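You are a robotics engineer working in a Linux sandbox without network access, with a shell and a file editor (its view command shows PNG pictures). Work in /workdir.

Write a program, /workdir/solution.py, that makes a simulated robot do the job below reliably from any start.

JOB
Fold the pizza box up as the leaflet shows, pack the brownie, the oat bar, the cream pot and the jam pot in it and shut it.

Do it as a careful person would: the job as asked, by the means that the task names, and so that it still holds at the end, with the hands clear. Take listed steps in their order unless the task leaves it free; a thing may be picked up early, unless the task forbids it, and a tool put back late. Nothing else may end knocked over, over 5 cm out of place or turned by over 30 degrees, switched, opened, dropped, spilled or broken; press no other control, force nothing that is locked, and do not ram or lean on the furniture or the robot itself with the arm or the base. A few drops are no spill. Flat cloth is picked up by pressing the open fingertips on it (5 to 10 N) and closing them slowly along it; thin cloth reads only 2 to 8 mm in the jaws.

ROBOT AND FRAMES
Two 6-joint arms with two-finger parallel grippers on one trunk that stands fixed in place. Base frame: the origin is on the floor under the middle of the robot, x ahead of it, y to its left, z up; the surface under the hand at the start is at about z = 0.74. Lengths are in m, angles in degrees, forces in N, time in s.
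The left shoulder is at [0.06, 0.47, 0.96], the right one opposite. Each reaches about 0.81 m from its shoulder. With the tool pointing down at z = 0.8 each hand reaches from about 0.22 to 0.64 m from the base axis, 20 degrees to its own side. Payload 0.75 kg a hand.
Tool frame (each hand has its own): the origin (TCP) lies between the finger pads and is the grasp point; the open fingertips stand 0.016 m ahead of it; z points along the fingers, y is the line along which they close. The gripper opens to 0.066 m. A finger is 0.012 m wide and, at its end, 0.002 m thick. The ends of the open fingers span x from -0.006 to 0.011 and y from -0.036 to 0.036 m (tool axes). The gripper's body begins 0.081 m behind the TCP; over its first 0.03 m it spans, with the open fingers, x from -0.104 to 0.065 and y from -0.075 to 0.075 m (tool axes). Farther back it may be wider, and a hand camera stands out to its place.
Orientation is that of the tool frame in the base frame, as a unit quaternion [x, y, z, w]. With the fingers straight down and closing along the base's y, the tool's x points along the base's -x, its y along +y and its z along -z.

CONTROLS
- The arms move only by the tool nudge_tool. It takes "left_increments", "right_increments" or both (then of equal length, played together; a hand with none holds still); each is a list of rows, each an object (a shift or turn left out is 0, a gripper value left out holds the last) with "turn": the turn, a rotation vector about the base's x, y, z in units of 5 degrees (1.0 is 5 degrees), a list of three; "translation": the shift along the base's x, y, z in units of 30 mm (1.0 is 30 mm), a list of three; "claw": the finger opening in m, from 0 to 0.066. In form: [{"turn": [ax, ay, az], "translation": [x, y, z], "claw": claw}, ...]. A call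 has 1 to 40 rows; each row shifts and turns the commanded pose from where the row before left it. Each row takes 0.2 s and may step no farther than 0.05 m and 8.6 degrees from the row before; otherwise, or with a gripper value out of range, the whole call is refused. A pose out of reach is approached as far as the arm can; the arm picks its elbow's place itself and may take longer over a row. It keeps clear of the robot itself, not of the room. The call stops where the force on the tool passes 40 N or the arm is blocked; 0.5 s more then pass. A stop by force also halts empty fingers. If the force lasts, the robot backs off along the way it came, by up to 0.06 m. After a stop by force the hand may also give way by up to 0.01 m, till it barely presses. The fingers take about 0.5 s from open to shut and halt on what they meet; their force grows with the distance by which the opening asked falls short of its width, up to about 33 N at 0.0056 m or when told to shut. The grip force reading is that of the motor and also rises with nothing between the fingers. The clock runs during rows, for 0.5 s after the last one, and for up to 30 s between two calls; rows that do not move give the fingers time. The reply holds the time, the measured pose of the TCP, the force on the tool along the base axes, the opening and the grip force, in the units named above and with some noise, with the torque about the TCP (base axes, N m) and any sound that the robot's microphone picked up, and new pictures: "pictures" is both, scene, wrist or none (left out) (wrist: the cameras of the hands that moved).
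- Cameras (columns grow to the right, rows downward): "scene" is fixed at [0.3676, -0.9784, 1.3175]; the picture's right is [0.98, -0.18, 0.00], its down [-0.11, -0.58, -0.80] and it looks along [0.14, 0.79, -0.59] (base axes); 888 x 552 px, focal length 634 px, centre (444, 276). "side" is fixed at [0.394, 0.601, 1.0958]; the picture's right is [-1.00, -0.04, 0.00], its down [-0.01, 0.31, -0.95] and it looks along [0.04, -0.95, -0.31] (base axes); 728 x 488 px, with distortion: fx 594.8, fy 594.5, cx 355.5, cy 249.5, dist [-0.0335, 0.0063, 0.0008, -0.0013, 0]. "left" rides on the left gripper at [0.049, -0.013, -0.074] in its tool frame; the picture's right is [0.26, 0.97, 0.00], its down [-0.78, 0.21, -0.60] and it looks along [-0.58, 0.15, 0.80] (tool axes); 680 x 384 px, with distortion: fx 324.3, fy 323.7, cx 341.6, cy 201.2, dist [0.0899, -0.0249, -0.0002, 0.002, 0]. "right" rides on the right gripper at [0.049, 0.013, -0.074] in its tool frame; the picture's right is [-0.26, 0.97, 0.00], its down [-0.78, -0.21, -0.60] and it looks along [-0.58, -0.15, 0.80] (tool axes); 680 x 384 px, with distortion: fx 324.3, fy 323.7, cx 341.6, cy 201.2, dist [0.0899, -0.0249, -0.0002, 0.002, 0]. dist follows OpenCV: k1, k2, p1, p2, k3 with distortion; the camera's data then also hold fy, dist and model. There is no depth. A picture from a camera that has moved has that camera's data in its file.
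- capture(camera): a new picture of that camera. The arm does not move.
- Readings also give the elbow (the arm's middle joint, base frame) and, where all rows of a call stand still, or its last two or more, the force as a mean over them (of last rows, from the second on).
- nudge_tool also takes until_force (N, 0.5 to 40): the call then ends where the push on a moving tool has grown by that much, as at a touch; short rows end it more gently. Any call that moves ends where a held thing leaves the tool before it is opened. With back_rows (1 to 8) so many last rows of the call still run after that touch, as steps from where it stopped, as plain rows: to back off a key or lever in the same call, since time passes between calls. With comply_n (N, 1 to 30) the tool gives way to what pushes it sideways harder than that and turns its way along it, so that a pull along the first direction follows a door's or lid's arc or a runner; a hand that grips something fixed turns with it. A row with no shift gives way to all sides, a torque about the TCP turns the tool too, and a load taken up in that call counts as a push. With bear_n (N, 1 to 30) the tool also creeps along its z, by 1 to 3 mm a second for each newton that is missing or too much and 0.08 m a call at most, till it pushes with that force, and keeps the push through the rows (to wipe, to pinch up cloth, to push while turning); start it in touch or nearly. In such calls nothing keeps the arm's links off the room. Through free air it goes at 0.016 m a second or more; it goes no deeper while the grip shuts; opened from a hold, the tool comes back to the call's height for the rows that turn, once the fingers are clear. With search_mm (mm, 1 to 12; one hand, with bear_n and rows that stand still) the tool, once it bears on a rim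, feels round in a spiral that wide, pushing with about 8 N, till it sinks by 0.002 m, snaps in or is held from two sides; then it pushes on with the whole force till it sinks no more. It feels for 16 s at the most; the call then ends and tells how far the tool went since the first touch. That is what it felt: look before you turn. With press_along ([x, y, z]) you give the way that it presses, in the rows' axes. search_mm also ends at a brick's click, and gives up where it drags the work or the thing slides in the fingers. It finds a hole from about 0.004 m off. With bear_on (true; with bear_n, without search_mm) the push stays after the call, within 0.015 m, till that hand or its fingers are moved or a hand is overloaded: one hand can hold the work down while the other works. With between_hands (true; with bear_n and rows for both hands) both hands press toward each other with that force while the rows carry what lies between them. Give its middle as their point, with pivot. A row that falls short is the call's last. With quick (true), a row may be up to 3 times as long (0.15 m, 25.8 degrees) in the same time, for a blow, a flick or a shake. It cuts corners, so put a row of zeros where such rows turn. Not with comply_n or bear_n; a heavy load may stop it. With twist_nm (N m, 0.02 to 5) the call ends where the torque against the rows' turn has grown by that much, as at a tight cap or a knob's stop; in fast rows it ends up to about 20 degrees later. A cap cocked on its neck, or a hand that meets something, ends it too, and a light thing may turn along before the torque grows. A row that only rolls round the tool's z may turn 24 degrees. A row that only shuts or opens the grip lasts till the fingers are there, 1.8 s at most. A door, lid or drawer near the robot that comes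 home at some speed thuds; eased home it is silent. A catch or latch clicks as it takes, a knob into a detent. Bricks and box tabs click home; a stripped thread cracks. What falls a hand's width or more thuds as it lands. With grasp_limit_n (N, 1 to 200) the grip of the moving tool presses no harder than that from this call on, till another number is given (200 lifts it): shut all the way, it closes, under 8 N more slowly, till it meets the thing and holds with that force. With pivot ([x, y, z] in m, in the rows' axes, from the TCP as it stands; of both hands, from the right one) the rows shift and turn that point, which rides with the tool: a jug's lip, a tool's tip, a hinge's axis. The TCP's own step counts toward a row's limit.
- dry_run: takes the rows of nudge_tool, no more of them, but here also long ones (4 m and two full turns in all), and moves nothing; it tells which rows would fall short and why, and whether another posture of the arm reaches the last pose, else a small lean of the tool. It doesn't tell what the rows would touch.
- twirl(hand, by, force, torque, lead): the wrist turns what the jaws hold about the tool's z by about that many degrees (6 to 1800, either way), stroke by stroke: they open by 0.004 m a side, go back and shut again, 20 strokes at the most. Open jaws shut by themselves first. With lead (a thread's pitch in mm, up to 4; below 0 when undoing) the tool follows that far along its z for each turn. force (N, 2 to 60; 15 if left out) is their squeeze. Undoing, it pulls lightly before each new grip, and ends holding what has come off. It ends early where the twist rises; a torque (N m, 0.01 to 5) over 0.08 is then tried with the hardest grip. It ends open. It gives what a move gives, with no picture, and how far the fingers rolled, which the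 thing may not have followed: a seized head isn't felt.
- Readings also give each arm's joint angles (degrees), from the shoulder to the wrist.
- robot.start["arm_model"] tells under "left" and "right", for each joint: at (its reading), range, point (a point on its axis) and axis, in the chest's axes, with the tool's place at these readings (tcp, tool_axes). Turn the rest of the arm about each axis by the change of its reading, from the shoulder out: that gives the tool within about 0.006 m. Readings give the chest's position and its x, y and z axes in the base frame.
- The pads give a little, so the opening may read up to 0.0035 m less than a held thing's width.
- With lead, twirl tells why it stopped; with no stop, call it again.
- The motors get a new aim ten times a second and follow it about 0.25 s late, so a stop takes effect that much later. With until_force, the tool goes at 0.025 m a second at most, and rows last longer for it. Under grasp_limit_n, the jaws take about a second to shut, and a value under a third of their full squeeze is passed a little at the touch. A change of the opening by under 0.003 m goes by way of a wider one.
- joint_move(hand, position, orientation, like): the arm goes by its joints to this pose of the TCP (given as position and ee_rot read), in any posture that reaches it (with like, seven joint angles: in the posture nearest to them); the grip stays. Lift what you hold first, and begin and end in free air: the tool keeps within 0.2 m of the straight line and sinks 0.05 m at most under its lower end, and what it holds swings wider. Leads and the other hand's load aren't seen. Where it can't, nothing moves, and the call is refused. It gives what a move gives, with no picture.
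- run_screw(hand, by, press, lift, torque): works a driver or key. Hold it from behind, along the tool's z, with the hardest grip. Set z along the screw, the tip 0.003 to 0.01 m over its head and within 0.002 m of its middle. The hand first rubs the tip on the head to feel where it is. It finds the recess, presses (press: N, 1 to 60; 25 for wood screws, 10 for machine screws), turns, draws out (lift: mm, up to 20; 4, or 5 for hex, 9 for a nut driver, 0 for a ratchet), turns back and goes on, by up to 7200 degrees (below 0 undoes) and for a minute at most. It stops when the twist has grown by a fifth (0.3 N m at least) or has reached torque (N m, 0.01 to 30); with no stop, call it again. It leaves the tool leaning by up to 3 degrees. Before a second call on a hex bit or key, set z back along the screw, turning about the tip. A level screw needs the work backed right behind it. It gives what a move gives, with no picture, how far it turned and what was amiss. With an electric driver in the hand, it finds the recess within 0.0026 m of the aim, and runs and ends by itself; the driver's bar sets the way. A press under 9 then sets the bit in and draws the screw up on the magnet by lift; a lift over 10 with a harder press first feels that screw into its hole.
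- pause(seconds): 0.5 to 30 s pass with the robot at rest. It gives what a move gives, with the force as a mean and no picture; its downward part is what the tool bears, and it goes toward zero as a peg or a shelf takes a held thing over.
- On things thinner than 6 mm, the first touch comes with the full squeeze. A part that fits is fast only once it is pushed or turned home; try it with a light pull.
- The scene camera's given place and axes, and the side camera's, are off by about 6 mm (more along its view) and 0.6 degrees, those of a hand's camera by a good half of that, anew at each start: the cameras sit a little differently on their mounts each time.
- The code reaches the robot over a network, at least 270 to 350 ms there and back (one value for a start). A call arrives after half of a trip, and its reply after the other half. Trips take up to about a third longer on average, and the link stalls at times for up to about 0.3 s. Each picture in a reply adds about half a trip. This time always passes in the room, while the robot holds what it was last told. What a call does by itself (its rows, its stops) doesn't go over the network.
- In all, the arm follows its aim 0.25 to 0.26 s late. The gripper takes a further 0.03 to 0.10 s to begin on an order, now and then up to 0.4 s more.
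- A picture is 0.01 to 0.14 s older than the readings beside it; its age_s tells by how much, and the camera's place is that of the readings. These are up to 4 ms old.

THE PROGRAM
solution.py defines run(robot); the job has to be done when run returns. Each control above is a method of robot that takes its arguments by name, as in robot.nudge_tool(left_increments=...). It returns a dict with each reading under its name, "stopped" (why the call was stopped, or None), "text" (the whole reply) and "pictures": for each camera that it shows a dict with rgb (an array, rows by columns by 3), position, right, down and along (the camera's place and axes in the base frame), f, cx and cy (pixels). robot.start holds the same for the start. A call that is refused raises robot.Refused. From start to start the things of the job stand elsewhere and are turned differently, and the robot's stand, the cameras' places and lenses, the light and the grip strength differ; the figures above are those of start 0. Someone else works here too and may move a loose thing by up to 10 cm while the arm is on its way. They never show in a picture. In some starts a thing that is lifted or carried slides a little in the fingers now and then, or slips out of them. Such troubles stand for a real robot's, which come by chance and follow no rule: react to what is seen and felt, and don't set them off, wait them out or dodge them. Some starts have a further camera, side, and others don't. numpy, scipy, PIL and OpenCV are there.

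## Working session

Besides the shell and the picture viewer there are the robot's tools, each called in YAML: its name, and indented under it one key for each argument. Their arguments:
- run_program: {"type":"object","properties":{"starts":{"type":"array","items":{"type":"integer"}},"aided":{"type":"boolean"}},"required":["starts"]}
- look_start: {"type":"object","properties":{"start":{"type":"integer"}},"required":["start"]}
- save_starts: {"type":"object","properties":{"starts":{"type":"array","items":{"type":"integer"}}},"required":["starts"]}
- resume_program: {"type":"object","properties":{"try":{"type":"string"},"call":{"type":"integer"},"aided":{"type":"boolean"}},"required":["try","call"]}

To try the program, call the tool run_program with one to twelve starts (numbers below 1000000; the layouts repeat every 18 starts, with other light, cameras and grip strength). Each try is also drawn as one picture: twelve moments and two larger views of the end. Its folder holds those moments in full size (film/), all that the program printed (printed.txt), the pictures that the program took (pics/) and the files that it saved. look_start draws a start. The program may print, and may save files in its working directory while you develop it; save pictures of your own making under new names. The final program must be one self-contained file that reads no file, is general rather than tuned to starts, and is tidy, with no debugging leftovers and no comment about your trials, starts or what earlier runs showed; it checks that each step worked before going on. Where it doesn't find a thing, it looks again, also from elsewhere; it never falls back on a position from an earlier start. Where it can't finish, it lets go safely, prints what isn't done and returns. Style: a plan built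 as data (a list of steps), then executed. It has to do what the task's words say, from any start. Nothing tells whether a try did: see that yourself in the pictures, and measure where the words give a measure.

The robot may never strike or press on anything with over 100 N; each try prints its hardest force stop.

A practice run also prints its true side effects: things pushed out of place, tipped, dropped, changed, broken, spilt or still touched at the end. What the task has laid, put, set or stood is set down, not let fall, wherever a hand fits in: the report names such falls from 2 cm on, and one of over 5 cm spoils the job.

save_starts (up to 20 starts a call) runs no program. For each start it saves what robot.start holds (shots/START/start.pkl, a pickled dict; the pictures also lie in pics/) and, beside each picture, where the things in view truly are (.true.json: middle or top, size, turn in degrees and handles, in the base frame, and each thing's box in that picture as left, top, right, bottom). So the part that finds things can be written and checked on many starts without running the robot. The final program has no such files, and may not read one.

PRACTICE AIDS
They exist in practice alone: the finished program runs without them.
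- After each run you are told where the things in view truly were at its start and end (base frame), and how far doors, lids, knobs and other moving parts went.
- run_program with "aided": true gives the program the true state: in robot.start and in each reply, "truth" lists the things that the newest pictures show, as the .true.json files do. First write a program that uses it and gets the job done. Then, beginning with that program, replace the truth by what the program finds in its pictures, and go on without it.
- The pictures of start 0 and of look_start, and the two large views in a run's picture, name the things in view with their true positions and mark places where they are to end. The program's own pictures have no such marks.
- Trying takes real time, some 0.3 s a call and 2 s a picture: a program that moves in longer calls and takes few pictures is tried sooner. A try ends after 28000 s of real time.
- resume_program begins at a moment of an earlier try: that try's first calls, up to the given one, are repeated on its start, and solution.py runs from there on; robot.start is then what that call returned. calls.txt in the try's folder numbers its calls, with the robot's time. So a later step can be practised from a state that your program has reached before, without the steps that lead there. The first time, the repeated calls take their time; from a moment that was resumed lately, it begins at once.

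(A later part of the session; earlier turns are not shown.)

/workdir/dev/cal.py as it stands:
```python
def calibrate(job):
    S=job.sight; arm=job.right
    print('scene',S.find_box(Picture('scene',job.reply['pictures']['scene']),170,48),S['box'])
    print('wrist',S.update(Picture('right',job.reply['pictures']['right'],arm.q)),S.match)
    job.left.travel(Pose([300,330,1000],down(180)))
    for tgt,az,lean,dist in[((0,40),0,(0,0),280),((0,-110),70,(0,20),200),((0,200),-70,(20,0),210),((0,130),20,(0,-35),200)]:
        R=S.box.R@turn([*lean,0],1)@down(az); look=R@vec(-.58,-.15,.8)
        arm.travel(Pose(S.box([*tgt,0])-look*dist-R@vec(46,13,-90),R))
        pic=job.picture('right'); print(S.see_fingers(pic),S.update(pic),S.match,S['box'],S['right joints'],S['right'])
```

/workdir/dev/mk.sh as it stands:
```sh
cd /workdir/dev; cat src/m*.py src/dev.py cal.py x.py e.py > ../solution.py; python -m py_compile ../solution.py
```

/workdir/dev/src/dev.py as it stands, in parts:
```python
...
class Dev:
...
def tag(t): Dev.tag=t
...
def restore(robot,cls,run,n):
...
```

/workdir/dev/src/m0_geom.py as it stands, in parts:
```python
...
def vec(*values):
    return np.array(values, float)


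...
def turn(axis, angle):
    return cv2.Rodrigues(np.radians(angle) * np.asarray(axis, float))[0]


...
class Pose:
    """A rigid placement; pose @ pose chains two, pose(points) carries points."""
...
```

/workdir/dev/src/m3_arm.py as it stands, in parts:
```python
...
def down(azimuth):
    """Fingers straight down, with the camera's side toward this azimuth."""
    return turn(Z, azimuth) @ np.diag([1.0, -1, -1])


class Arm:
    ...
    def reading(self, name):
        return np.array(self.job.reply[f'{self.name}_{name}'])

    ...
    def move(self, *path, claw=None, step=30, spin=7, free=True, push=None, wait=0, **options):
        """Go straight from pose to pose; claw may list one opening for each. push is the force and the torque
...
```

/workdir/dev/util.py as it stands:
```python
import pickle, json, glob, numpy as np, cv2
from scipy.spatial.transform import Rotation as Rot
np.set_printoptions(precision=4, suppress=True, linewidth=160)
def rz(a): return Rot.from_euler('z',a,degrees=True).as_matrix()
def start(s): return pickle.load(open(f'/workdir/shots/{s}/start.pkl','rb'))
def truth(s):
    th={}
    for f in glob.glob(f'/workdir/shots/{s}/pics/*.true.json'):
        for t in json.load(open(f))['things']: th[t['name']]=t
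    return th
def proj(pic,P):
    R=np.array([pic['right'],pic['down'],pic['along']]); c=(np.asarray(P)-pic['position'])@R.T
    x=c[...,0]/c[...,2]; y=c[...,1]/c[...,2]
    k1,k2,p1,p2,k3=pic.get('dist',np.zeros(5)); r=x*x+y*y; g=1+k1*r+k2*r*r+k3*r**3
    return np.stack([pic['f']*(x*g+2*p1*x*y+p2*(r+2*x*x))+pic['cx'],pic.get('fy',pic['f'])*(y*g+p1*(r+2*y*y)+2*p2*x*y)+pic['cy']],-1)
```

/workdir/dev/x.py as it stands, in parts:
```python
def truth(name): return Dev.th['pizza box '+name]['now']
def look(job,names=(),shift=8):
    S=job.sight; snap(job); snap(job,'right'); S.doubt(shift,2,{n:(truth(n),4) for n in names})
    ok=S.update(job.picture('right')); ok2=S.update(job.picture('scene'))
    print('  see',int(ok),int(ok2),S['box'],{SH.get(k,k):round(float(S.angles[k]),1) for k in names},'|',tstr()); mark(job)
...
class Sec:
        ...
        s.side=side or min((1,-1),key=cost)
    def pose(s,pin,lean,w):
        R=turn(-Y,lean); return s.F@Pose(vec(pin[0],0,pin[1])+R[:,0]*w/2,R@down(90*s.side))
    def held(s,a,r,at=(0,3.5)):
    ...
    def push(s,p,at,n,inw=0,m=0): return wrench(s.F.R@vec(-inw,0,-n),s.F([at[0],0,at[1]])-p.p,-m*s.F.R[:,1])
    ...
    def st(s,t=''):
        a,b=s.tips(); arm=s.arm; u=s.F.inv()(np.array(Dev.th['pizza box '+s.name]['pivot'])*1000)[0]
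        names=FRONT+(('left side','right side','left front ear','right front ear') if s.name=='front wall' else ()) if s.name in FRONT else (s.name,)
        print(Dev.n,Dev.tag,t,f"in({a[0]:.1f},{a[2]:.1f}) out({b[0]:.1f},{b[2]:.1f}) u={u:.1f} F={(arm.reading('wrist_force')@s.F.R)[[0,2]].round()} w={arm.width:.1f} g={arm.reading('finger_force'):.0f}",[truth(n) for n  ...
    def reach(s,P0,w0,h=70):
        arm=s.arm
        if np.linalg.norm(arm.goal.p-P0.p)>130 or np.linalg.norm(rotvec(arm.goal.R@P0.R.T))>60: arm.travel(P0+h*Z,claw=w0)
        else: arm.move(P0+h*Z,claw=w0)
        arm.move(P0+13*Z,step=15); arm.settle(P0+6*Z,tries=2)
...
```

resume_program:
  try: "041_start0"
  call: 148
  aided: true

```text
start 0: the program ran to its end; ended at 341 s after 62 calls; force stops 1, the hardest at 40 N; side effects: none; picture: runs/042_start0/film.png
truly, at the start (base frame, m): pizza box middle [0.462, -0.25, 0.741], turned 169.0 degrees; brownie middle [0.557, 0.09, 0.757], turned -98.0 degrees; pizza box inside top [0.462, -0.252, 0.743], turned 169.0 degrees; oat bar middle [0.535, 0.0, 0.755], turned -15.0 degrees; cream pot middle [0.449, 0.113, 0.755], turned -102.0 degrees; jam pot middle [0.431, 0.025, 0.755], turned -102.0 degrees; pizza box right side middle [0.356, -0.23, 0.741], turned to 0.0 degrees (shut 90.0, open 0.0); pizza box right front ear middle [0.378, -0.116, 0.741], turned to -0.0 degrees (shut 90.0, open 0.0); pizza box front wall middle [0.484, -0.139, 0.741], turned to -0.0 degrees (shut 90.0, open 0.0); pizza box wall top middle [0.488, -0.114, 0.741], turned to 0.0 degrees (shut 90.0, open 0.0); pizza box right back ear middle [0.335, -0.34, 0.741], turned to 0.0 degrees (shut 90.0, open 0.0); pizza box back wall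 middle [0.441, -0.361, 0.741], turned to -0.0 degrees (shut 90.0, open 0.0); pizza box inner wall middle [0.493, -0.09, 0.741], turned to 0.0 degrees (shut 90.0, open 0.0); snack tray middle [0.494, 0.057, 0.742], turned -102.0 degrees; pizza box left side middle [0.569, -0.27, 0.741], turned to 0.0 degrees (shut 90.0, open 0.0); pizza box left front ear middle [0.59, -0.157, 0.741], turned to -0.0 degrees (shut 90.0, open 0.0)
truly, at the end (base frame, m): pizza box middle [0.402, -0.247, 0.742], turned 169.0 degrees; brownie middle [0.557, 0.09, 0.757], turned -98.0 degrees; pizza box inside top [0.402, -0.248, 0.743], turned 169.0 degrees; oat bar middle [0.535, 0.0, 0.755], turned -15.0 degrees; cream pot middle [0.449, 0.113, 0.755], turned -102.0 degrees; jam pot middle [0.431, 0.025, 0.755], turned -102.0 degrees; pizza box left lid wing middle [0.455, -0.486, 0.742], turned to 0.6 degrees (shut 90.0, open 0.0); pizza box left back ear middle [0.47, -0.375, 0.763], turned to -10.6 degrees (shut 90.0, open 0.0); pizza box lid middle [0.359, -0.464, 0.741], turned to 0.2 degrees (shut 90.0, open 0.0); pizza box lid flap middle [0.338, -0.565, 0.742], turned to 0.4 degrees (shut 90.0, open 0.0); pizza box back wall middle [0.38, -0.358, 0.742], turned to -0.2 degrees (shut 90.0, open 0.0); pizza box right lid wing middle [0.261, -0.447, 0.742], turned to 0.0 degrees (shut 90.0, open 0.0); pizza box left side middle [0.488, -0.264, 0.763], turned to 86.8 degrees (shut 90.0, open 0.0); pizza box right back ear middle [0.287, -0.337, 0.763], turned to -19.3 degrees (shut 90.0, open 0.0); pizza box right side middle [0.316, -0.23, 0.763], turned to 88.1 degrees (shut 90.0, open 0.0); blue tea towel middle [0.45, 0.394, 0.767], its own corners [[0.509, 0.474, 0.75],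 [0.459, 0.427, 0.745], [0.368, 0.312, 0.746], [0.485, 0.405, 0.773]], 19% lying open
truly, parts that move: pizza box right side turns from 90 (shut) to 0 (open) degrees: 0 at the start, 0 to 150.5 on the way, 88.1 at the end; pizza box right front ear turns from 90 (shut) to 0 (open) degrees: -0 at the start, -44 to 0.1 on the way, -19.3 at the end; pizza box front wall turns from 90 (shut) to 0 (open) degrees: -0 at the start, -0 to 0.9 on the way, 0.4 at the end; pizza box wall top turns from 90 (shut) to 0 (open) degrees: 0 at the start, -0.1 to 0 on the way, -0.1 at the end; pizza box right back ear turns from 90 (shut) to 0 (open) degrees: 0 at the start, -43.9 to 0 on the way, -19.3 at the end; pizza box back wall turns from 90 (shut) to 0 (open) degrees: -0 at the start, -0.2 to 0.1 on the way, -0.2 at the end; pizza box inner wall turns from 90 (shut) to 0 (open) degrees: 0 at the start, 0 to 0 on the way, -0 at the end; pizza box left side turns from 90 (shut) to 0 (open) degrees: 0 at the start, 0 to 146.6 on the way, 86.8 at the end
157 G7 squeeze zt=0.3 zp=3.2 -2.8 in(-25.8,3.1) out(30.7,0.3) u=-3.2 F=[13. 16.] w=56.6 g=9 [0.2]
158 G7 -1.5 in(-28.1,3.2) out(28.4,1.2) u=-5.1 F=[13. 16.] w=56.6 g=10 [1.6]
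159 G7 -0.2 in(-28.2,3.1) out(28.4,2.3) u=-5.1 F=[13. 16.] w=56.6 g=9 [3.5]
160 G7 1.1 in(-28.1,3.0) out(28.5,3.6) u=-5.1 F=[13. 17.] w=56.6 g=9 [5.4]
161 G7 2.4 in(-28.6,2.9) out(27.6,4.5) u=-5.1 F=[12. 17.] w=56.2 g=9 [7.5]
162 G7 3.7 in(-28.7,3.0) out(27.4,5.7) u=-5.1 F=[13. 16.] w=56.2 g=9 [9.3]
163 G7 5.0 in(-29.3,2.8) out(26.7,7.0) u=-6.1 F=[13. 16.] w=56.2 g=8 [11.7]
164 G7 6.3 in(-29.3,2.7) out(26.6,7.9) u=-6.1 F=[11. 17.] w=56.2 g=7 [13.2]
165 G7 7.6 in(-29.3,2.9) out(20.0,8.4) u=-6.1 F=[ 2. 20.] w=49.6 g=0 [0.2]
  see 1 1 [ 424.1 -253.3  740.4  171. ] {'LW': -0.1} | LBE=-11 LS=87 RBE=-19 RS=88 box=[ 426. -253.] 171.0 tilt=0
MARK 171  t=294
180 G11 squeeze zt=0.3 zp=3.4 -3.0 in(-25.5,3.4) out(27.7,0.4) u=-6.1 F=[ 9. 14.] w=53.3 g=6 [-0.0]
181 G11 -1.7 in(-26.4,3.0) out(25.0,0.7) u=-9.2 F=[13. 15.] w=51.4 g=4 [0.8]
  see 1 1 [ 412.2 -249.9  740.4  169.7] {'LW': 1.0} | LBE=-11 LW=1 LS=87 RBE=-19 RS=88 box=[ 414. -250.] 169.0 tilt=0
MARK 187  t=313
195 G20 r p=[-88.9 231.7   2.1] d=[-2.  -0.3 -0.1] dr=[-0.1  0.1 -0.1] F=[ 0. -0.  2.] T=[-0. -0. -0.] w=57.0 g=4.6 stopped in row 2 (right hand): the force on the tool passed its limit at 40 N (the reading  LBE=-11 LW=1 LS=87 RBE=-19 RS=88 box=[ 415. -250.] 169.0 tilt=0
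195 G20 squeeze zt=0.1 zp=2.9 -2.7 in(-21.1,3.4) out(35.8,0.8) u=2.4 F=[-0.  2.] w=57.0 g=5 [1.4]
196 G20 -1.4 in(-26.5,2.9) out(26.8,1.3) u=-6.8 F=[13. 18.] w=53.3 g=13 [2.3]
197 G20 -0.1 in(-26.8,2.9) out(26.5,2.2) u=-6.8 F=[14. 19.] w=53.3 g=12 [3.8]
198 G20 1.2 in(-26.9,2.9) out(26.4,3.3) u=-6.8 F=[14. 18.] w=53.3 g=13 [5.7]
199 G20 2.5 in(-27.2,2.8) out(26.1,4.4) u=-7.8 F=[13. 19.] w=53.3 g=12 [7.7]
200 G20 3.8 in(-27.6,2.9) out(25.2,5.5) u=-7.8 F=[15. 18.] w=52.9 g=12 [9.5]
201 G20 5.1 in(-27.7,2.9) out(25.0,6.9) u=-7.8 F=[14. 19.] w=52.9 g=11 [11.6]
202 G20 6.4 in(-27.8,2.8) out(24.8,7.8) u=-7.8 F=[13. 18.] w=52.9 g=12 [13.2]
203 G20 7.7 in(-28.2,2.9) out(24.0,9.0) u=-8.7 F=[14. 18.] w=52.5 g=11 [14.7]
204 G20 9.0 in(-28.2,2.9) out(19.9,9.3) u=-8.7 F=[ 8. 20.] w=48.5 g=0 [0.2]
  see 1 1 [ 399.8 -246.6  740.4  168.9] {'LW': -0.2} | LBE=-11 LW=1 LS=87 RBE=-19 RS=88 box=[ 402. -247.] 169.0 tilt=0
MARK 210  t=339
```

```bash
cd /workdir/dev; cat > e.py <<'E'
def trial(job,name,L,G,inside=24,N=26,P=6,dl=1.0,extra=0,n=9):
    arm=job.right; c=Sec(job,name,leans=(0,10)); tag(f'G{G}'); pin=(-inside,3.6); w=L+inside
    kw=dict(free=False,pictures='wrist'); l0=-2.8
    P0=c.pose(pin,l0,66); c.reach(P0,66,30); arm.move(P0+.5*Z,step=4,free=False)
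    arm.move(P0,wait=2,push=c.push(P0,pin,N),free=False)
    P1=c.pose(pin,l0,w-2); arm.move(P1,claw=w-16,wait=5,push=c.push(P1,pin,N,2),grasp_limit_n=7,**kw); c.st(f'squeeze')
    P1=c.pose(pin,1,w-2); arm.move(P1,spin=2,push=c.push(P1,pin,N,P,100),**kw); c.st('1')
    arm.move(P1,wait=1,grasp_limit_n=G,**kw); c.st('harder')
    for l in(3,5,6.5,8,9.5,11,13,16,20):
        P1=c.pose(pin,l,w-2-l*.1); arm.move(P1,push=c.push(P1,pin,N,P,100+10*l),**kw); c.st(f'{l:.1f}')
        if arm.reading('finger_force')<3: break
    arm.move(arm.goal,claw=66,push=c.push(arm.goal,pin,8),free=False,wait=2,grasp_limit_n=200); arm.move(P0+80*Z); look(job,(name,))
def main(robot):
    job=restore(robot,Cell,'041',148); Dev.loud=False
    for G in(18,25):
        trial(job,'left lid wing',35.8,G)
        if truth('left lid wing')>3: break
E
sh mk.sh
```

```text
(no output)
```

resume_program:
  try: "041_start0"
  call: 148
  aided: true

```text
start 0: the program ran to its end; ended at 310 s after 34 calls; force stops 1, the hardest at 40 N; side effects: none; picture: runs/043_start0/film.png
truly, at the start (base frame, m): pizza box middle [0.462, -0.25, 0.741], turned 169.0 degrees; brownie middle [0.557, 0.09, 0.757], turned -98.0 degrees; pizza box inside top [0.462, -0.252, 0.743], turned 169.0 degrees; oat bar middle [0.535, 0.0, 0.755], turned -15.0 degrees; cream pot middle [0.449, 0.113, 0.755], turned -102.0 degrees; jam pot middle [0.431, 0.025, 0.755], turned -102.0 degrees; pizza box right side middle [0.356, -0.23, 0.741], turned to 0.0 degrees (shut 90.0, open 0.0); pizza box right front ear middle [0.378, -0.116, 0.741], turned to -0.0 degrees (shut 90.0, open 0.0); pizza box front wall middle [0.484, -0.139, 0.741], turned to -0.0 degrees (shut 90.0, open 0.0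); pizza box wall top middle [0.488, -0.114, 0.741], turned to 0.0 degrees (shut 90.0, open 0.0); pizza box right back ear middle [0.335, -0.34, 0.741], turned to 0.0 degrees (shut 90.0, open 0.0); pizza box back wall middle [0.441, -0.361, 0.741], turned to -0.0 degrees (shut 90.0, open 0.0); pizza box inner wall middle [0.493, -0.09, 0.741], turned to 0.0 degrees (shut 90.0, open 0.0); snack tray middle [0.494, 0.057, 0.742], turned -102.0 degrees; pizza box left side middle [0.569, -0.27, 0.741], turned to 0.0 degrees (shut 90.0, open 0.0); pizza box left front ear middle [0.59, -0.157, 0.741], turned to -0.0 degrees (shut 90.0, open 0.0)
truly, at the end (base frame, m): pizza box middle [0.413, -0.25, 0.742], turned 169.0 degrees; brownie middle [0.557, 0.09, 0.757], turned -98.0 degrees; pizza box inside top [0.412, -0.252, 0.743], turned 169.0 degrees; oat bar middle [0.535, 0.0, 0.755], turned -15.0 degrees; cream pot middle [0.449, 0.113, 0.755], turned -102.0 degrees; jam pot middle [0.431, 0.025, 0.755], turned -102.0 degrees; pizza box left lid wing middle [0.465, -0.489, 0.742], turned to 0.6 degrees (shut 90.0, open 0.0); pizza box left back ear middle [0.481, -0.378, 0.763], turned to -10.6 degrees (shut 90.0, open 0.0); pizza box lid middle [0.369, -0.467, 0.741], turned to 0.2 degrees (shut 90.0, open 0.0); pizza box lid flap middle [0.349, -0.568, 0.742], turned to 0.7 degrees (shut 90.0, open 0.0); pizza box back wall middle [0.39, -0.361, 0.742], turned to -0.2 degrees (shut 90.0, open 0.0); pizza box right lid wing middle [0.272, -0.45, 0.742], turned to 0.0 degrees (shut 90.0, open 0.0); pizza box left side middle [0.499, -0.267, 0.763], turned to 86.9 degrees (shut 90.0, open 0.0); pizza box right back ear middle [0.297, -0.34, 0.763], turned to -19.4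 degrees (shut 90.0, open 0.0); blue tea towel middle [0.45, 0.394, 0.767], its own corners [[0.509, 0.474, 0.75], [0.459, 0.427, 0.745], [0.368, 0.312, 0.746], [0.485, 0.405, 0.773]], 19% lying open; pizza box right side middle [0.327, -0.233, 0.763], turned to 88.2 degrees (shut 90.0, open 0.0)
truly, parts that move: pizza box right side turns from 90 (shut) to 0 (open) degrees: 0 at the start, 0 to 88.4 on the way, 88.2 at the end; pizza box right front ear turns from 90 (shut) to 0 (open) degrees: -0 at the start, -19.3 to -0 on the way, -19.3 at the end; pizza box front wall turns from 90 (shut) to 0 (open) degrees: -0 at the start, -0 to 0.4 on the way, 0.4 at the end; pizza box wall top turns from 90 (shut) to 0 (open) degrees: 0 at the start, -0.1 to 0 on the way, -0.1 at the end; pizza box right back ear turns from 90 (shut) to 0 (open) degrees: 0 at the start, -19.4 to 0 on the way, -19.4 at the end; pizza box back wall turns from 90 (shut) to 0 (open) degrees: -0 at the start, -0.3 to -0 on the way, -0.2 at the end; pizza box inner wall turns from 90 (shut) to 0 (open) degrees: 0 at the start, 0 to 0 on the way, -0 at the end; pizza box left side turns from 90 (shut) to 0 (open) degrees: 0 at the start, 0 to 87.1 on the way, 86.9 at the end
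155 G18 squeeze in(-24.1,3.2) out(32.0,0.8) u=-1.0 F=[10. 15.] w=56.2 g=7 [0.3]
156 G18 1 in(-27.8,3.0) out(28.1,3.6) u=-5.1 F=[14. 16.] w=55.9 g=6 [4.9]
157 G18 harder in(-28.5,3.1) out(27.4,3.7) u=-6.1 F=[13. 16.] w=55.9 g=16 [5.2]
158 G18 3.0 in(-28.8,2.8) out(26.6,5.2) u=-6.1 F=[13. 17.] w=55.5 g=17 [8.2]
159 G18 5.0 in(-29.1,2.8) out(26.2,7.0) u=-6.1 F=[13. 16.] w=55.5 g=16 [11.3]
160 G18 6.5 in(-29.1,2.9) out(25.7,8.3) u=-6.1 F=[12. 17.] w=55.1 g=16 [13.5]
161 G18 8.0 in(-28.9,2.7) out(14.5,7.6) u=-6.1 F=[ 2. 19.] w=43.7 g=0 [0.2]
  see 1 1 [ 423.1 -253.7  740.4  170.8] {'LW': 0.4} | LBE=-11 LS=87 RBE=-19 RS=88 box=[ 425. -253.] 171.0 tilt=0
MARK 167  t=290
173 G25 squeeze in(-24.8,3.1) out(32.8,0.5) u=-1.3 F=[ 7. 13.] w=57.7 g=8 [0.3]
174 G25 1 in(-28.3,2.9) out(29.0,3.4) u=-4.3 F=[15. 17.] w=57.3 g=7 [5.4]
175 G25 r p=[-81.7 232.4   3.7] d=[ 4.7  0.4 -0.4] dr=[ 0.1 -0.3 -0.4] F=[ 3.  1. -2.] T=[ 0.  1. -0.] w=62.2 g=6.2 stopped in row 2 (right hand): the force on the tool passed its limit at 40 N (the reading  LBE=-11 LW=2 LS=87 RBE=-19 RS=88 box=[ 417. -251.] 169.0 tilt=0
175 G25 harder in(-30.9,3.3) out(31.3,4.0) u=-11.4 F=[-3. -2.] w=62.2 g=6 [1.5]
176 G25 3.0 in(-23.2,2.9) out(19.3,4.5) u=-10.4 F=[11. 20.] w=42.5 g=0 [0.6]
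  see 1 1 [ 410.4 -249.8  740.4  169. ] {'LW': 0.9} | LBE=-11 LW=1 LS=87 LF=1 RBE=-19 RS=88 box=[ 413. -250.] 169.0 tilt=0
MARK 182  t=307
```

```bash
cd /workdir/dev; python3 v.py 43 3 450 155:r:360,70,480,190 156:r:360,70,480,190 157:r:360,70,480,190 158:r:360,70,480,190 159:r:360,70,480,190 160:r:360,70,480,190; python3 - <<'E'
import pickle,glob
log=pickle.load(open(glob.glob('/workdir/runs/043*/log.pkl')[0],'rb'))
for e in log:
    if e[3] in (175,):
        print(e[1]['stopped'])
    if e[3] in (161,): print(e[1]['text'])
E
```

```text
clock: 286.9
left_position: [0.3011, 0.3321, 1.0265]
left_ee_rot: [-0.002, 1.0, -0.009, 0.006]
left_wrist_force: [0.4, 0.0, 0.1]
left_torque: [0.02, 0.01, -0.02]
left_gripper_width: 0.0659
left_finger_force: 0.1
left_joint angles: [29.4, -15.6, 0.0, 113.1, 0.5, 81.5, 29.5]
left_elbow: [0.04, 0.4822, 1.2651]
right_position: [0.4739, -0.4922, 0.7601]
right_ee_rot: [-0.655, 0.753, -0.045, 0.028]
right_wrist_force: [2.0, -0.2, 19.4]
right_torque: [-0.02, 0.3, -0.01]
right_gripper_width: 0.0437
right_finger_force: 0.1
right_joint angles: [-2.4, 30.2, 0.0, 110.1, -2.7, 33.9, -82.3]
right_elbow: [0.262, -0.478, 1.1891]
right joints allow a turn about the tool's z of: [250.0, -90.0]
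chest position: [-0.0003, 0.0001, 0.9599]
chest axes: [[1.0, 0.0, 0.0003], [0.0, 1.0, -0.0003], [-0.0003, 0.0003, 1.0]]
stops so far: 2, the hardest at 43 N
stopped in row 2 (right hand): the force on the tool passed its limit at 40 N (the readings are from after the stop); the commanded pose is now the measured one
```

View /workdir/dev/a.png

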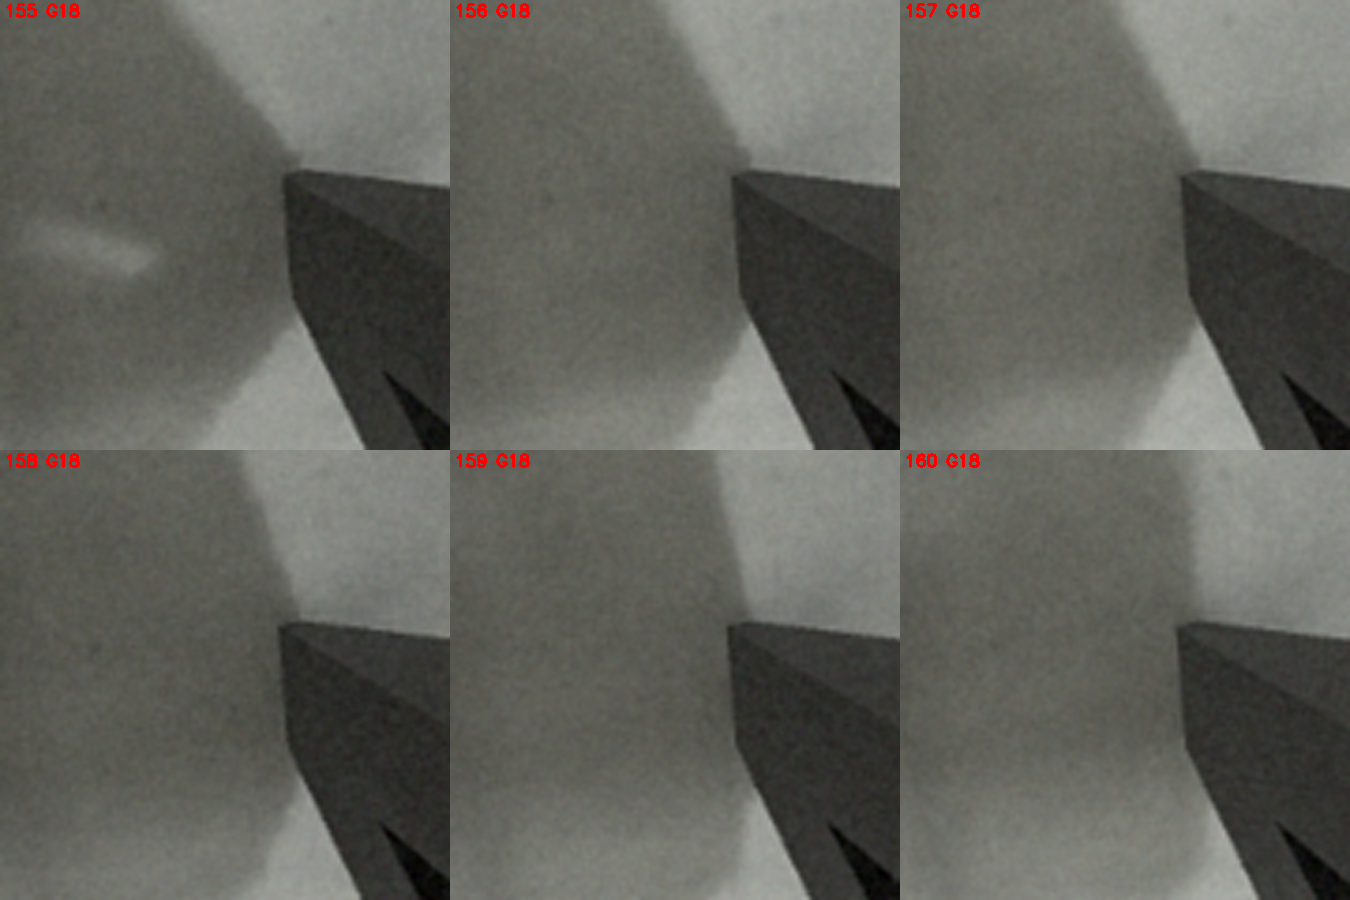

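```bash
cd /workdir/dev; python3 v.py 43 3 450 155:r:190,90,310,210 156:r:190,90,310,210 157:r:190,90,310,210 158:r:190,90,310,210 159:r:190,90,310,210 160:r:190,90,310,210
```

```text
(no output)
```

View /workdir/dev/a.png

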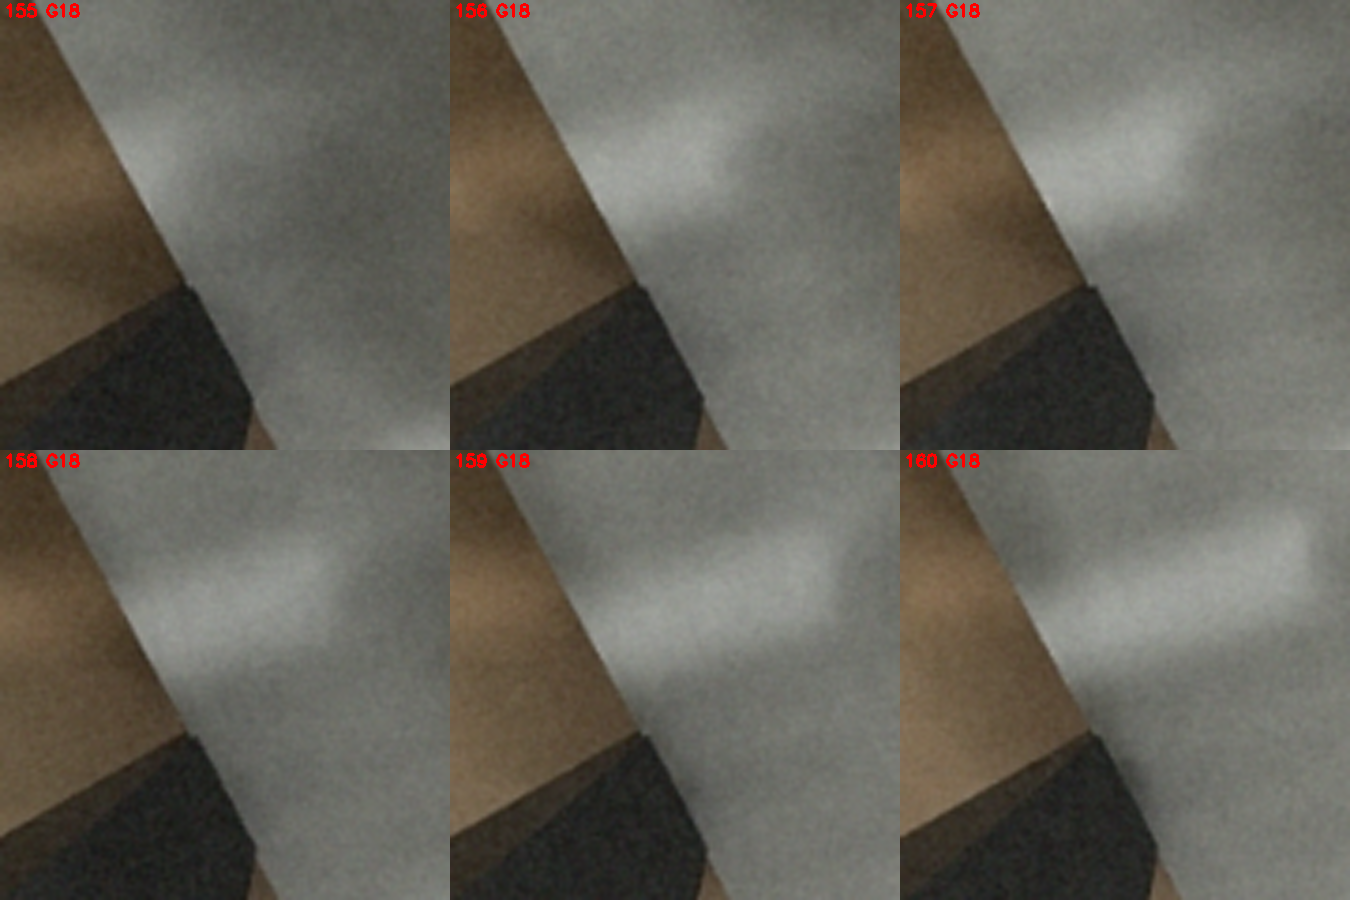

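```bash
cd /workdir/dev; python3 - <<'E'
s=open('x.py').read()
s=s.replace('''    def pose(s,pin,lean,w):
        R=turn(-Y,lean); return s.F@Pose(vec(pin[0],0,pin[1])+R[:,0]*w/2,R@down(90*s.side))''','''    def pose(s,pin,lean,w,pitch=0,yaw=0):
        k=-s.side; R=turn(-Y,lean)@turn(Z,k*yaw)@turn(X,k*pitch); return s.F@Pose(vec(pin[0],-4.8*k,pin[1])+R@vec(w/2,4.8*k,0),R@down(90*s.side))''')
open('x.py','w').write(s)
E
cat > e.py <<'E'
def trial(job,name,L,G,inside=24,N=22,P=4,yaw=5,pitch=22):
    arm=job.right; c=Sec(job,name,leans=(0,10)); tag(f'G{G} y{yaw}'); pin=(-inside,3.6); w=L+inside
    kw=dict(free=False,pictures='wrist'); l0=-2.8
    P0=c.pose(pin,l0,66,0,yaw); c.reach(P0,66,30); arm.move(P0+.5*Z,step=4,free=False)
    arm.move(P0,wait=2,push=c.push(P0,pin,N),free=False)
    P1=c.pose(pin,l0,w-2,0,yaw); arm.move(P1,claw=w-12,wait=5,push=c.push(P1,pin,N,2),grasp_limit_n=7,**kw); c.st(f'squeeze')
    for p in(pitch/3,pitch*2/3,pitch):
        P1=c.pose(pin,l0+1.5,w-2,p,yaw); arm.move(P1,spin=3,push=c.push(P1,pin,N,P,50),grasp_limit_n=G,**kw); c.st(f'pitch {p:.0f}')
    for l in(1,3,5,7,9,12,16,20):
        P1=c.pose(pin,l,w-2-l*.1,pitch,yaw); arm.move(P1,push=c.push(P1,pin,N,P,100+5*l),**kw); c.st(f'{l:.1f}')
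        if arm.reading('finger_force')<3: break
    arm.move(arm.goal,claw=66,push=c.push(arm.goal,pin,8),free=False,wait=2,grasp_limit_n=200); arm.move(P0+80*Z); look(job,(name,))
def main(robot):
    job=restore(robot,Cell,'041',148); Dev.loud=False
    for G,yaw in((11,5),(14,10)):
        trial(job,'left lid wing',35.8,G,yaw=yaw)
        if truth('left lid wing')>3: break
E
sh mk.sh
```

```text
(no output)
```

resume_program:
  try: "041_start0"
  call: 148
  aided: true

```text
start 0: the program ran to its end; ended at 314 s after 35 calls; force stops 0; side effects: none; picture: runs/044_start0/film.png
truly, at the start (base frame, m): pizza box middle [0.462, -0.25, 0.741], turned 169.0 degrees; brownie middle [0.557, 0.09, 0.757], turned -98.0 degrees; pizza box inside top [0.462, -0.252, 0.743], turned 169.0 degrees; oat bar middle [0.535, 0.0, 0.755], turned -15.0 degrees; cream pot middle [0.449, 0.113, 0.755], turned -102.0 degrees; jam pot middle [0.431, 0.025, 0.755], turned -102.0 degrees; pizza box right side middle [0.356, -0.23, 0.741], turned to 0.0 degrees (shut 90.0, open 0.0); pizza box right front ear middle [0.378, -0.116, 0.741], turned to -0.0 degrees (shut 90.0, open 0.0); pizza box front wall middle [0.484, -0.139, 0.741], turned to -0.0 degrees (shut 90.0, open 0.0); pizza box wall top middle [0.488, -0.114, 0.741], turned to 0.0 degrees (shut 90.0, open 0.0); pizza box right back ear middle [0.335, -0.34, 0.741], turned to 0.0 degrees (shut 90.0, open 0.0); pizza box back wall middle [0.441, -0.361, 0.741], turned to -0.0 degrees (shut 90.0, open 0.0); pizza box inner wall middle [0.493, -0.09, 0.741], turned to 0.0 degrees (shut 90.0, open 0.0); snack tray middle [0.494, 0.057, 0.742], turned -102.0 degrees; pizza box left side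 middle [0.569, -0.27, 0.741], turned to 0.0 degrees (shut 90.0, open 0.0); pizza box left front ear middle [0.59, -0.157, 0.741], turned to -0.0 degrees (shut 90.0, open 0.0)
truly, at the end (base frame, m): pizza box middle [0.42, -0.254, 0.742], turned 170.0 degrees; brownie middle [0.557, 0.09, 0.757], turned -98.0 degrees; pizza box inside top [0.419, -0.256, 0.743], turned 170.0 degrees; oat bar middle [0.535, 0.0, 0.755], turned -15.0 degrees; cream pot middle [0.449, 0.113, 0.755], turned -102.0 degrees; jam pot middle [0.431, 0.025, 0.755], turned -102.0 degrees; pizza box left lid wing middle [0.479, -0.492, 0.742], turned to 0.2 degrees (shut 90.0, open 0.0); pizza box left back ear middle [0.491, -0.381, 0.763], turned to -10.6 degrees (shut 90.0, open 0.0); pizza box lid middle [0.382, -0.472, 0.741], turned to 0.0 degrees (shut 90.0, open 0.0); pizza box lid flap middle [0.364, -0.574, 0.742], turned to 0.4 degrees (shut 90.0, open 0.0); pizza box back wall middle [0.4, -0.366, 0.742], turned to -0.1 degrees (shut 90.0, open 0.0); pizza box right lid wing middle [0.284, -0.459, 0.742], turned to 0.0 degrees (shut 90.0, open 0.0); pizza box left side middle [0.506, -0.269, 0.763], turned to 86.9 degrees (shut 90.0, open 0.0); pizza box right back ear middle [0.307, -0.348, 0.763], turned to -19.4 degrees (shut 90.0, open 0.0); pizza box right side middle [0.334, -0.24, 0.763], turned to 88.3 degrees (shut 90.0, open 0.0); blue tea towel middle [0.45, 0.394, 0.767], its own corners [[0.509, 0.474, 0.75], [0.459, 0.427, 0.745], [0.368, 0.312, 0.746], [0.485, 0.405, 0.773]], 19% lying open
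truly, parts that move: pizza box right side turns from 90 (shut) to 0 (open) degrees: 0 at the start, 0 to 88.4 on the way, 88.3 at the end; pizza box right front ear turns from 90 (shut) to 0 (open) degrees: -0 at the start, -19.3 to -0 on the way, -19.3 at the end; pizza box front wall turns from 90 (shut) to 0 (open) degrees: -0 at the start, -0 to 0.4 on the way, 0.4 at the end; pizza box wall top turns from 90 (shut) to 0 (open) degrees: 0 at the start, -0.1 to 0 on the way, -0.1 at the end; pizza box right back ear turns from 90 (shut) to 0 (open) degrees: 0 at the start, -19.4 to 0 on the way, -19.4 at the end; pizza box back wall turns from 90 (shut) to 0 (open) degrees: -0 at the start, -0.1 to -0 on the way, -0.1 at the end; pizza box inner wall turns from 90 (shut) to 0 (open) degrees: 0 at the start, 0 to 0 on the way, -0 at the end; pizza box left side turns from 90 (shut) to 0 (open) degrees: 0 at the start, 0 to 87.1 on the way, 86.9 at the end
154 G11 y5 squeeze in(-24.2,2.7) out(33.3,0.9) u=-0.0 F=[12. 14.] w=57.7 g=5 [0.8]
155 G11 y5 pitch 7 in(-25.8,3.7) out(31.7,2.9) u=-2.0 F=[13. 15.] w=57.7 g=9 [2.3]
156 G11 y5 pitch 15 in(-25.8,4.0) out(31.3,3.0) u=-2.0 F=[ 0. 22.] w=57.3 g=9 [2.3]
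157 G11 y5 pitch 22 in(-26.2,4.8) out(30.6,3.8) u=-2.0 F=[-2. 21.] w=57.0 g=9 [2.3]
158 G11 y5 1.0 in(-26.8,4.5) out(30.0,5.7) u=-3.0 F=[13. 14.] w=57.0 g=10 [4.0]
159 G11 y5 3.0 in(-26.9,4.9) out(22.8,7.2) u=-3.0 F=[ 8. 17.] w=50.0 g=0 [1.3]
  see 1 1 [ 425.6 -255.4  740.4  171.1] {'LW': 0.9} | LBE=-11 LW=1 LS=87 RBE=-19 RS=88 box=[ 428. -255.] 171.0 tilt=0
MARK 165  t=288
172 G14 y10 squeeze in(-28.4,3.3) out(32.0,0.4) u=-3.0 F=[13. 10.] w=61.4 g=6 [0.9]
173 G14 y10 pitch 7 in(-30.2,3.7) out(29.6,2.2) u=-5.0 F=[12. 13.] w=60.7 g=13 [5.4]
174 G14 y10 pitch 15 in(-30.6,4.1) out(29.2,2.3) u=-5.0 F=[-2. 21.] w=60.7 g=12 [7.1]
175 G14 y10 pitch 22 in(-30.2,5.1) out(28.8,3.1) u=-5.0 F=[-3. 20.] w=59.9 g=13 [8.1]
176 G14 y10 1.0 in(-28.9,4.8) out(20.3,4.9) u=-5.0 F=[ 4. 17.] w=50.0 g=4 [0.0]
177 G14 y10 3.0 in(-28.9,4.7) out(19.1,6.2) u=-5.0 F=[ 4. 18.] w=48.8 g=1 [0.1]
  see 1 1 [ 417.2 -254.6  740.4  170.5] {'LW': 0.3} | LBE=-11 LS=87 RBE=-19 RS=88 box=[ 420. -254.] 170.0 tilt=0
MARK 183  t=312
```

```bash
cd /workdir; ls; ls dev dev/src; wc -l dev/*.py dev/src/*.py; ls runs | tail -5
```

```text
__pycache__
dev
pics
runs
shots
solution.py
start0
dev:
a.png
all0.png
all1.png
an14.py
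an14b.py
an14c.py
an14d.py
an14e.py
b.png
cal.py
e.py
e1.py
f00.png
f04.png
f05.png
f06.png
f07.png
f08.png
f09.png
f10.png
f11.png
f12.png
f13.png
f14.png
f15.png
f16.png
fit0.py
g1.py
kin.py
lag0.npy
lag13.npy
lag7.npy
lib0.py
lib1.py
meas0.pkl
meas13.pkl
meas7.pkl
mk.sh
mont.py
pnp0.pkl
src
t1.py
t2.py
t3.py
t4.py
t5.py
tau0.npz
tau13.npz
tau7.npz
tv.py
util.py
v.py
x.py
x_old.py

dev/src:
dev.py
m0_geom.py
m1_card.py
m2_sight.py
m3_arm.py
m4_fold.py
   22 dev/an14.py
   22 dev/an14b.py
   12 dev/an14c.py
   15 dev/an14d.py
   40 dev/an14e.py
    9 dev/cal.py
   17 dev/e.py
   14 dev/e1.py
   60 dev/fit0.py
   18 dev/g1.py
   21 dev/kin.py
   41 dev/lib0.py
   87 dev/lib1.py
   13 dev/mont.py
    5 dev/t1.py
   29 dev/t2.py
   16 dev/t3.py
   28 dev/t4.py
   11 dev/t5.py
   23 dev/tv.py
   15 dev/util.py
   19 dev/v.py
  109 dev/x.py
  103 dev/x_old.py
   50 dev/src/dev.py
  107 dev/src/m0_geom.py
  105 dev/src/m1_card.py
  285 dev/src/m2_sight.py
  135 dev/src/m3_arm.py
   48 dev/src/m4_fold.py
 1479 total
040_start0
041_start0
042_start0
043_start0
044_start0
```

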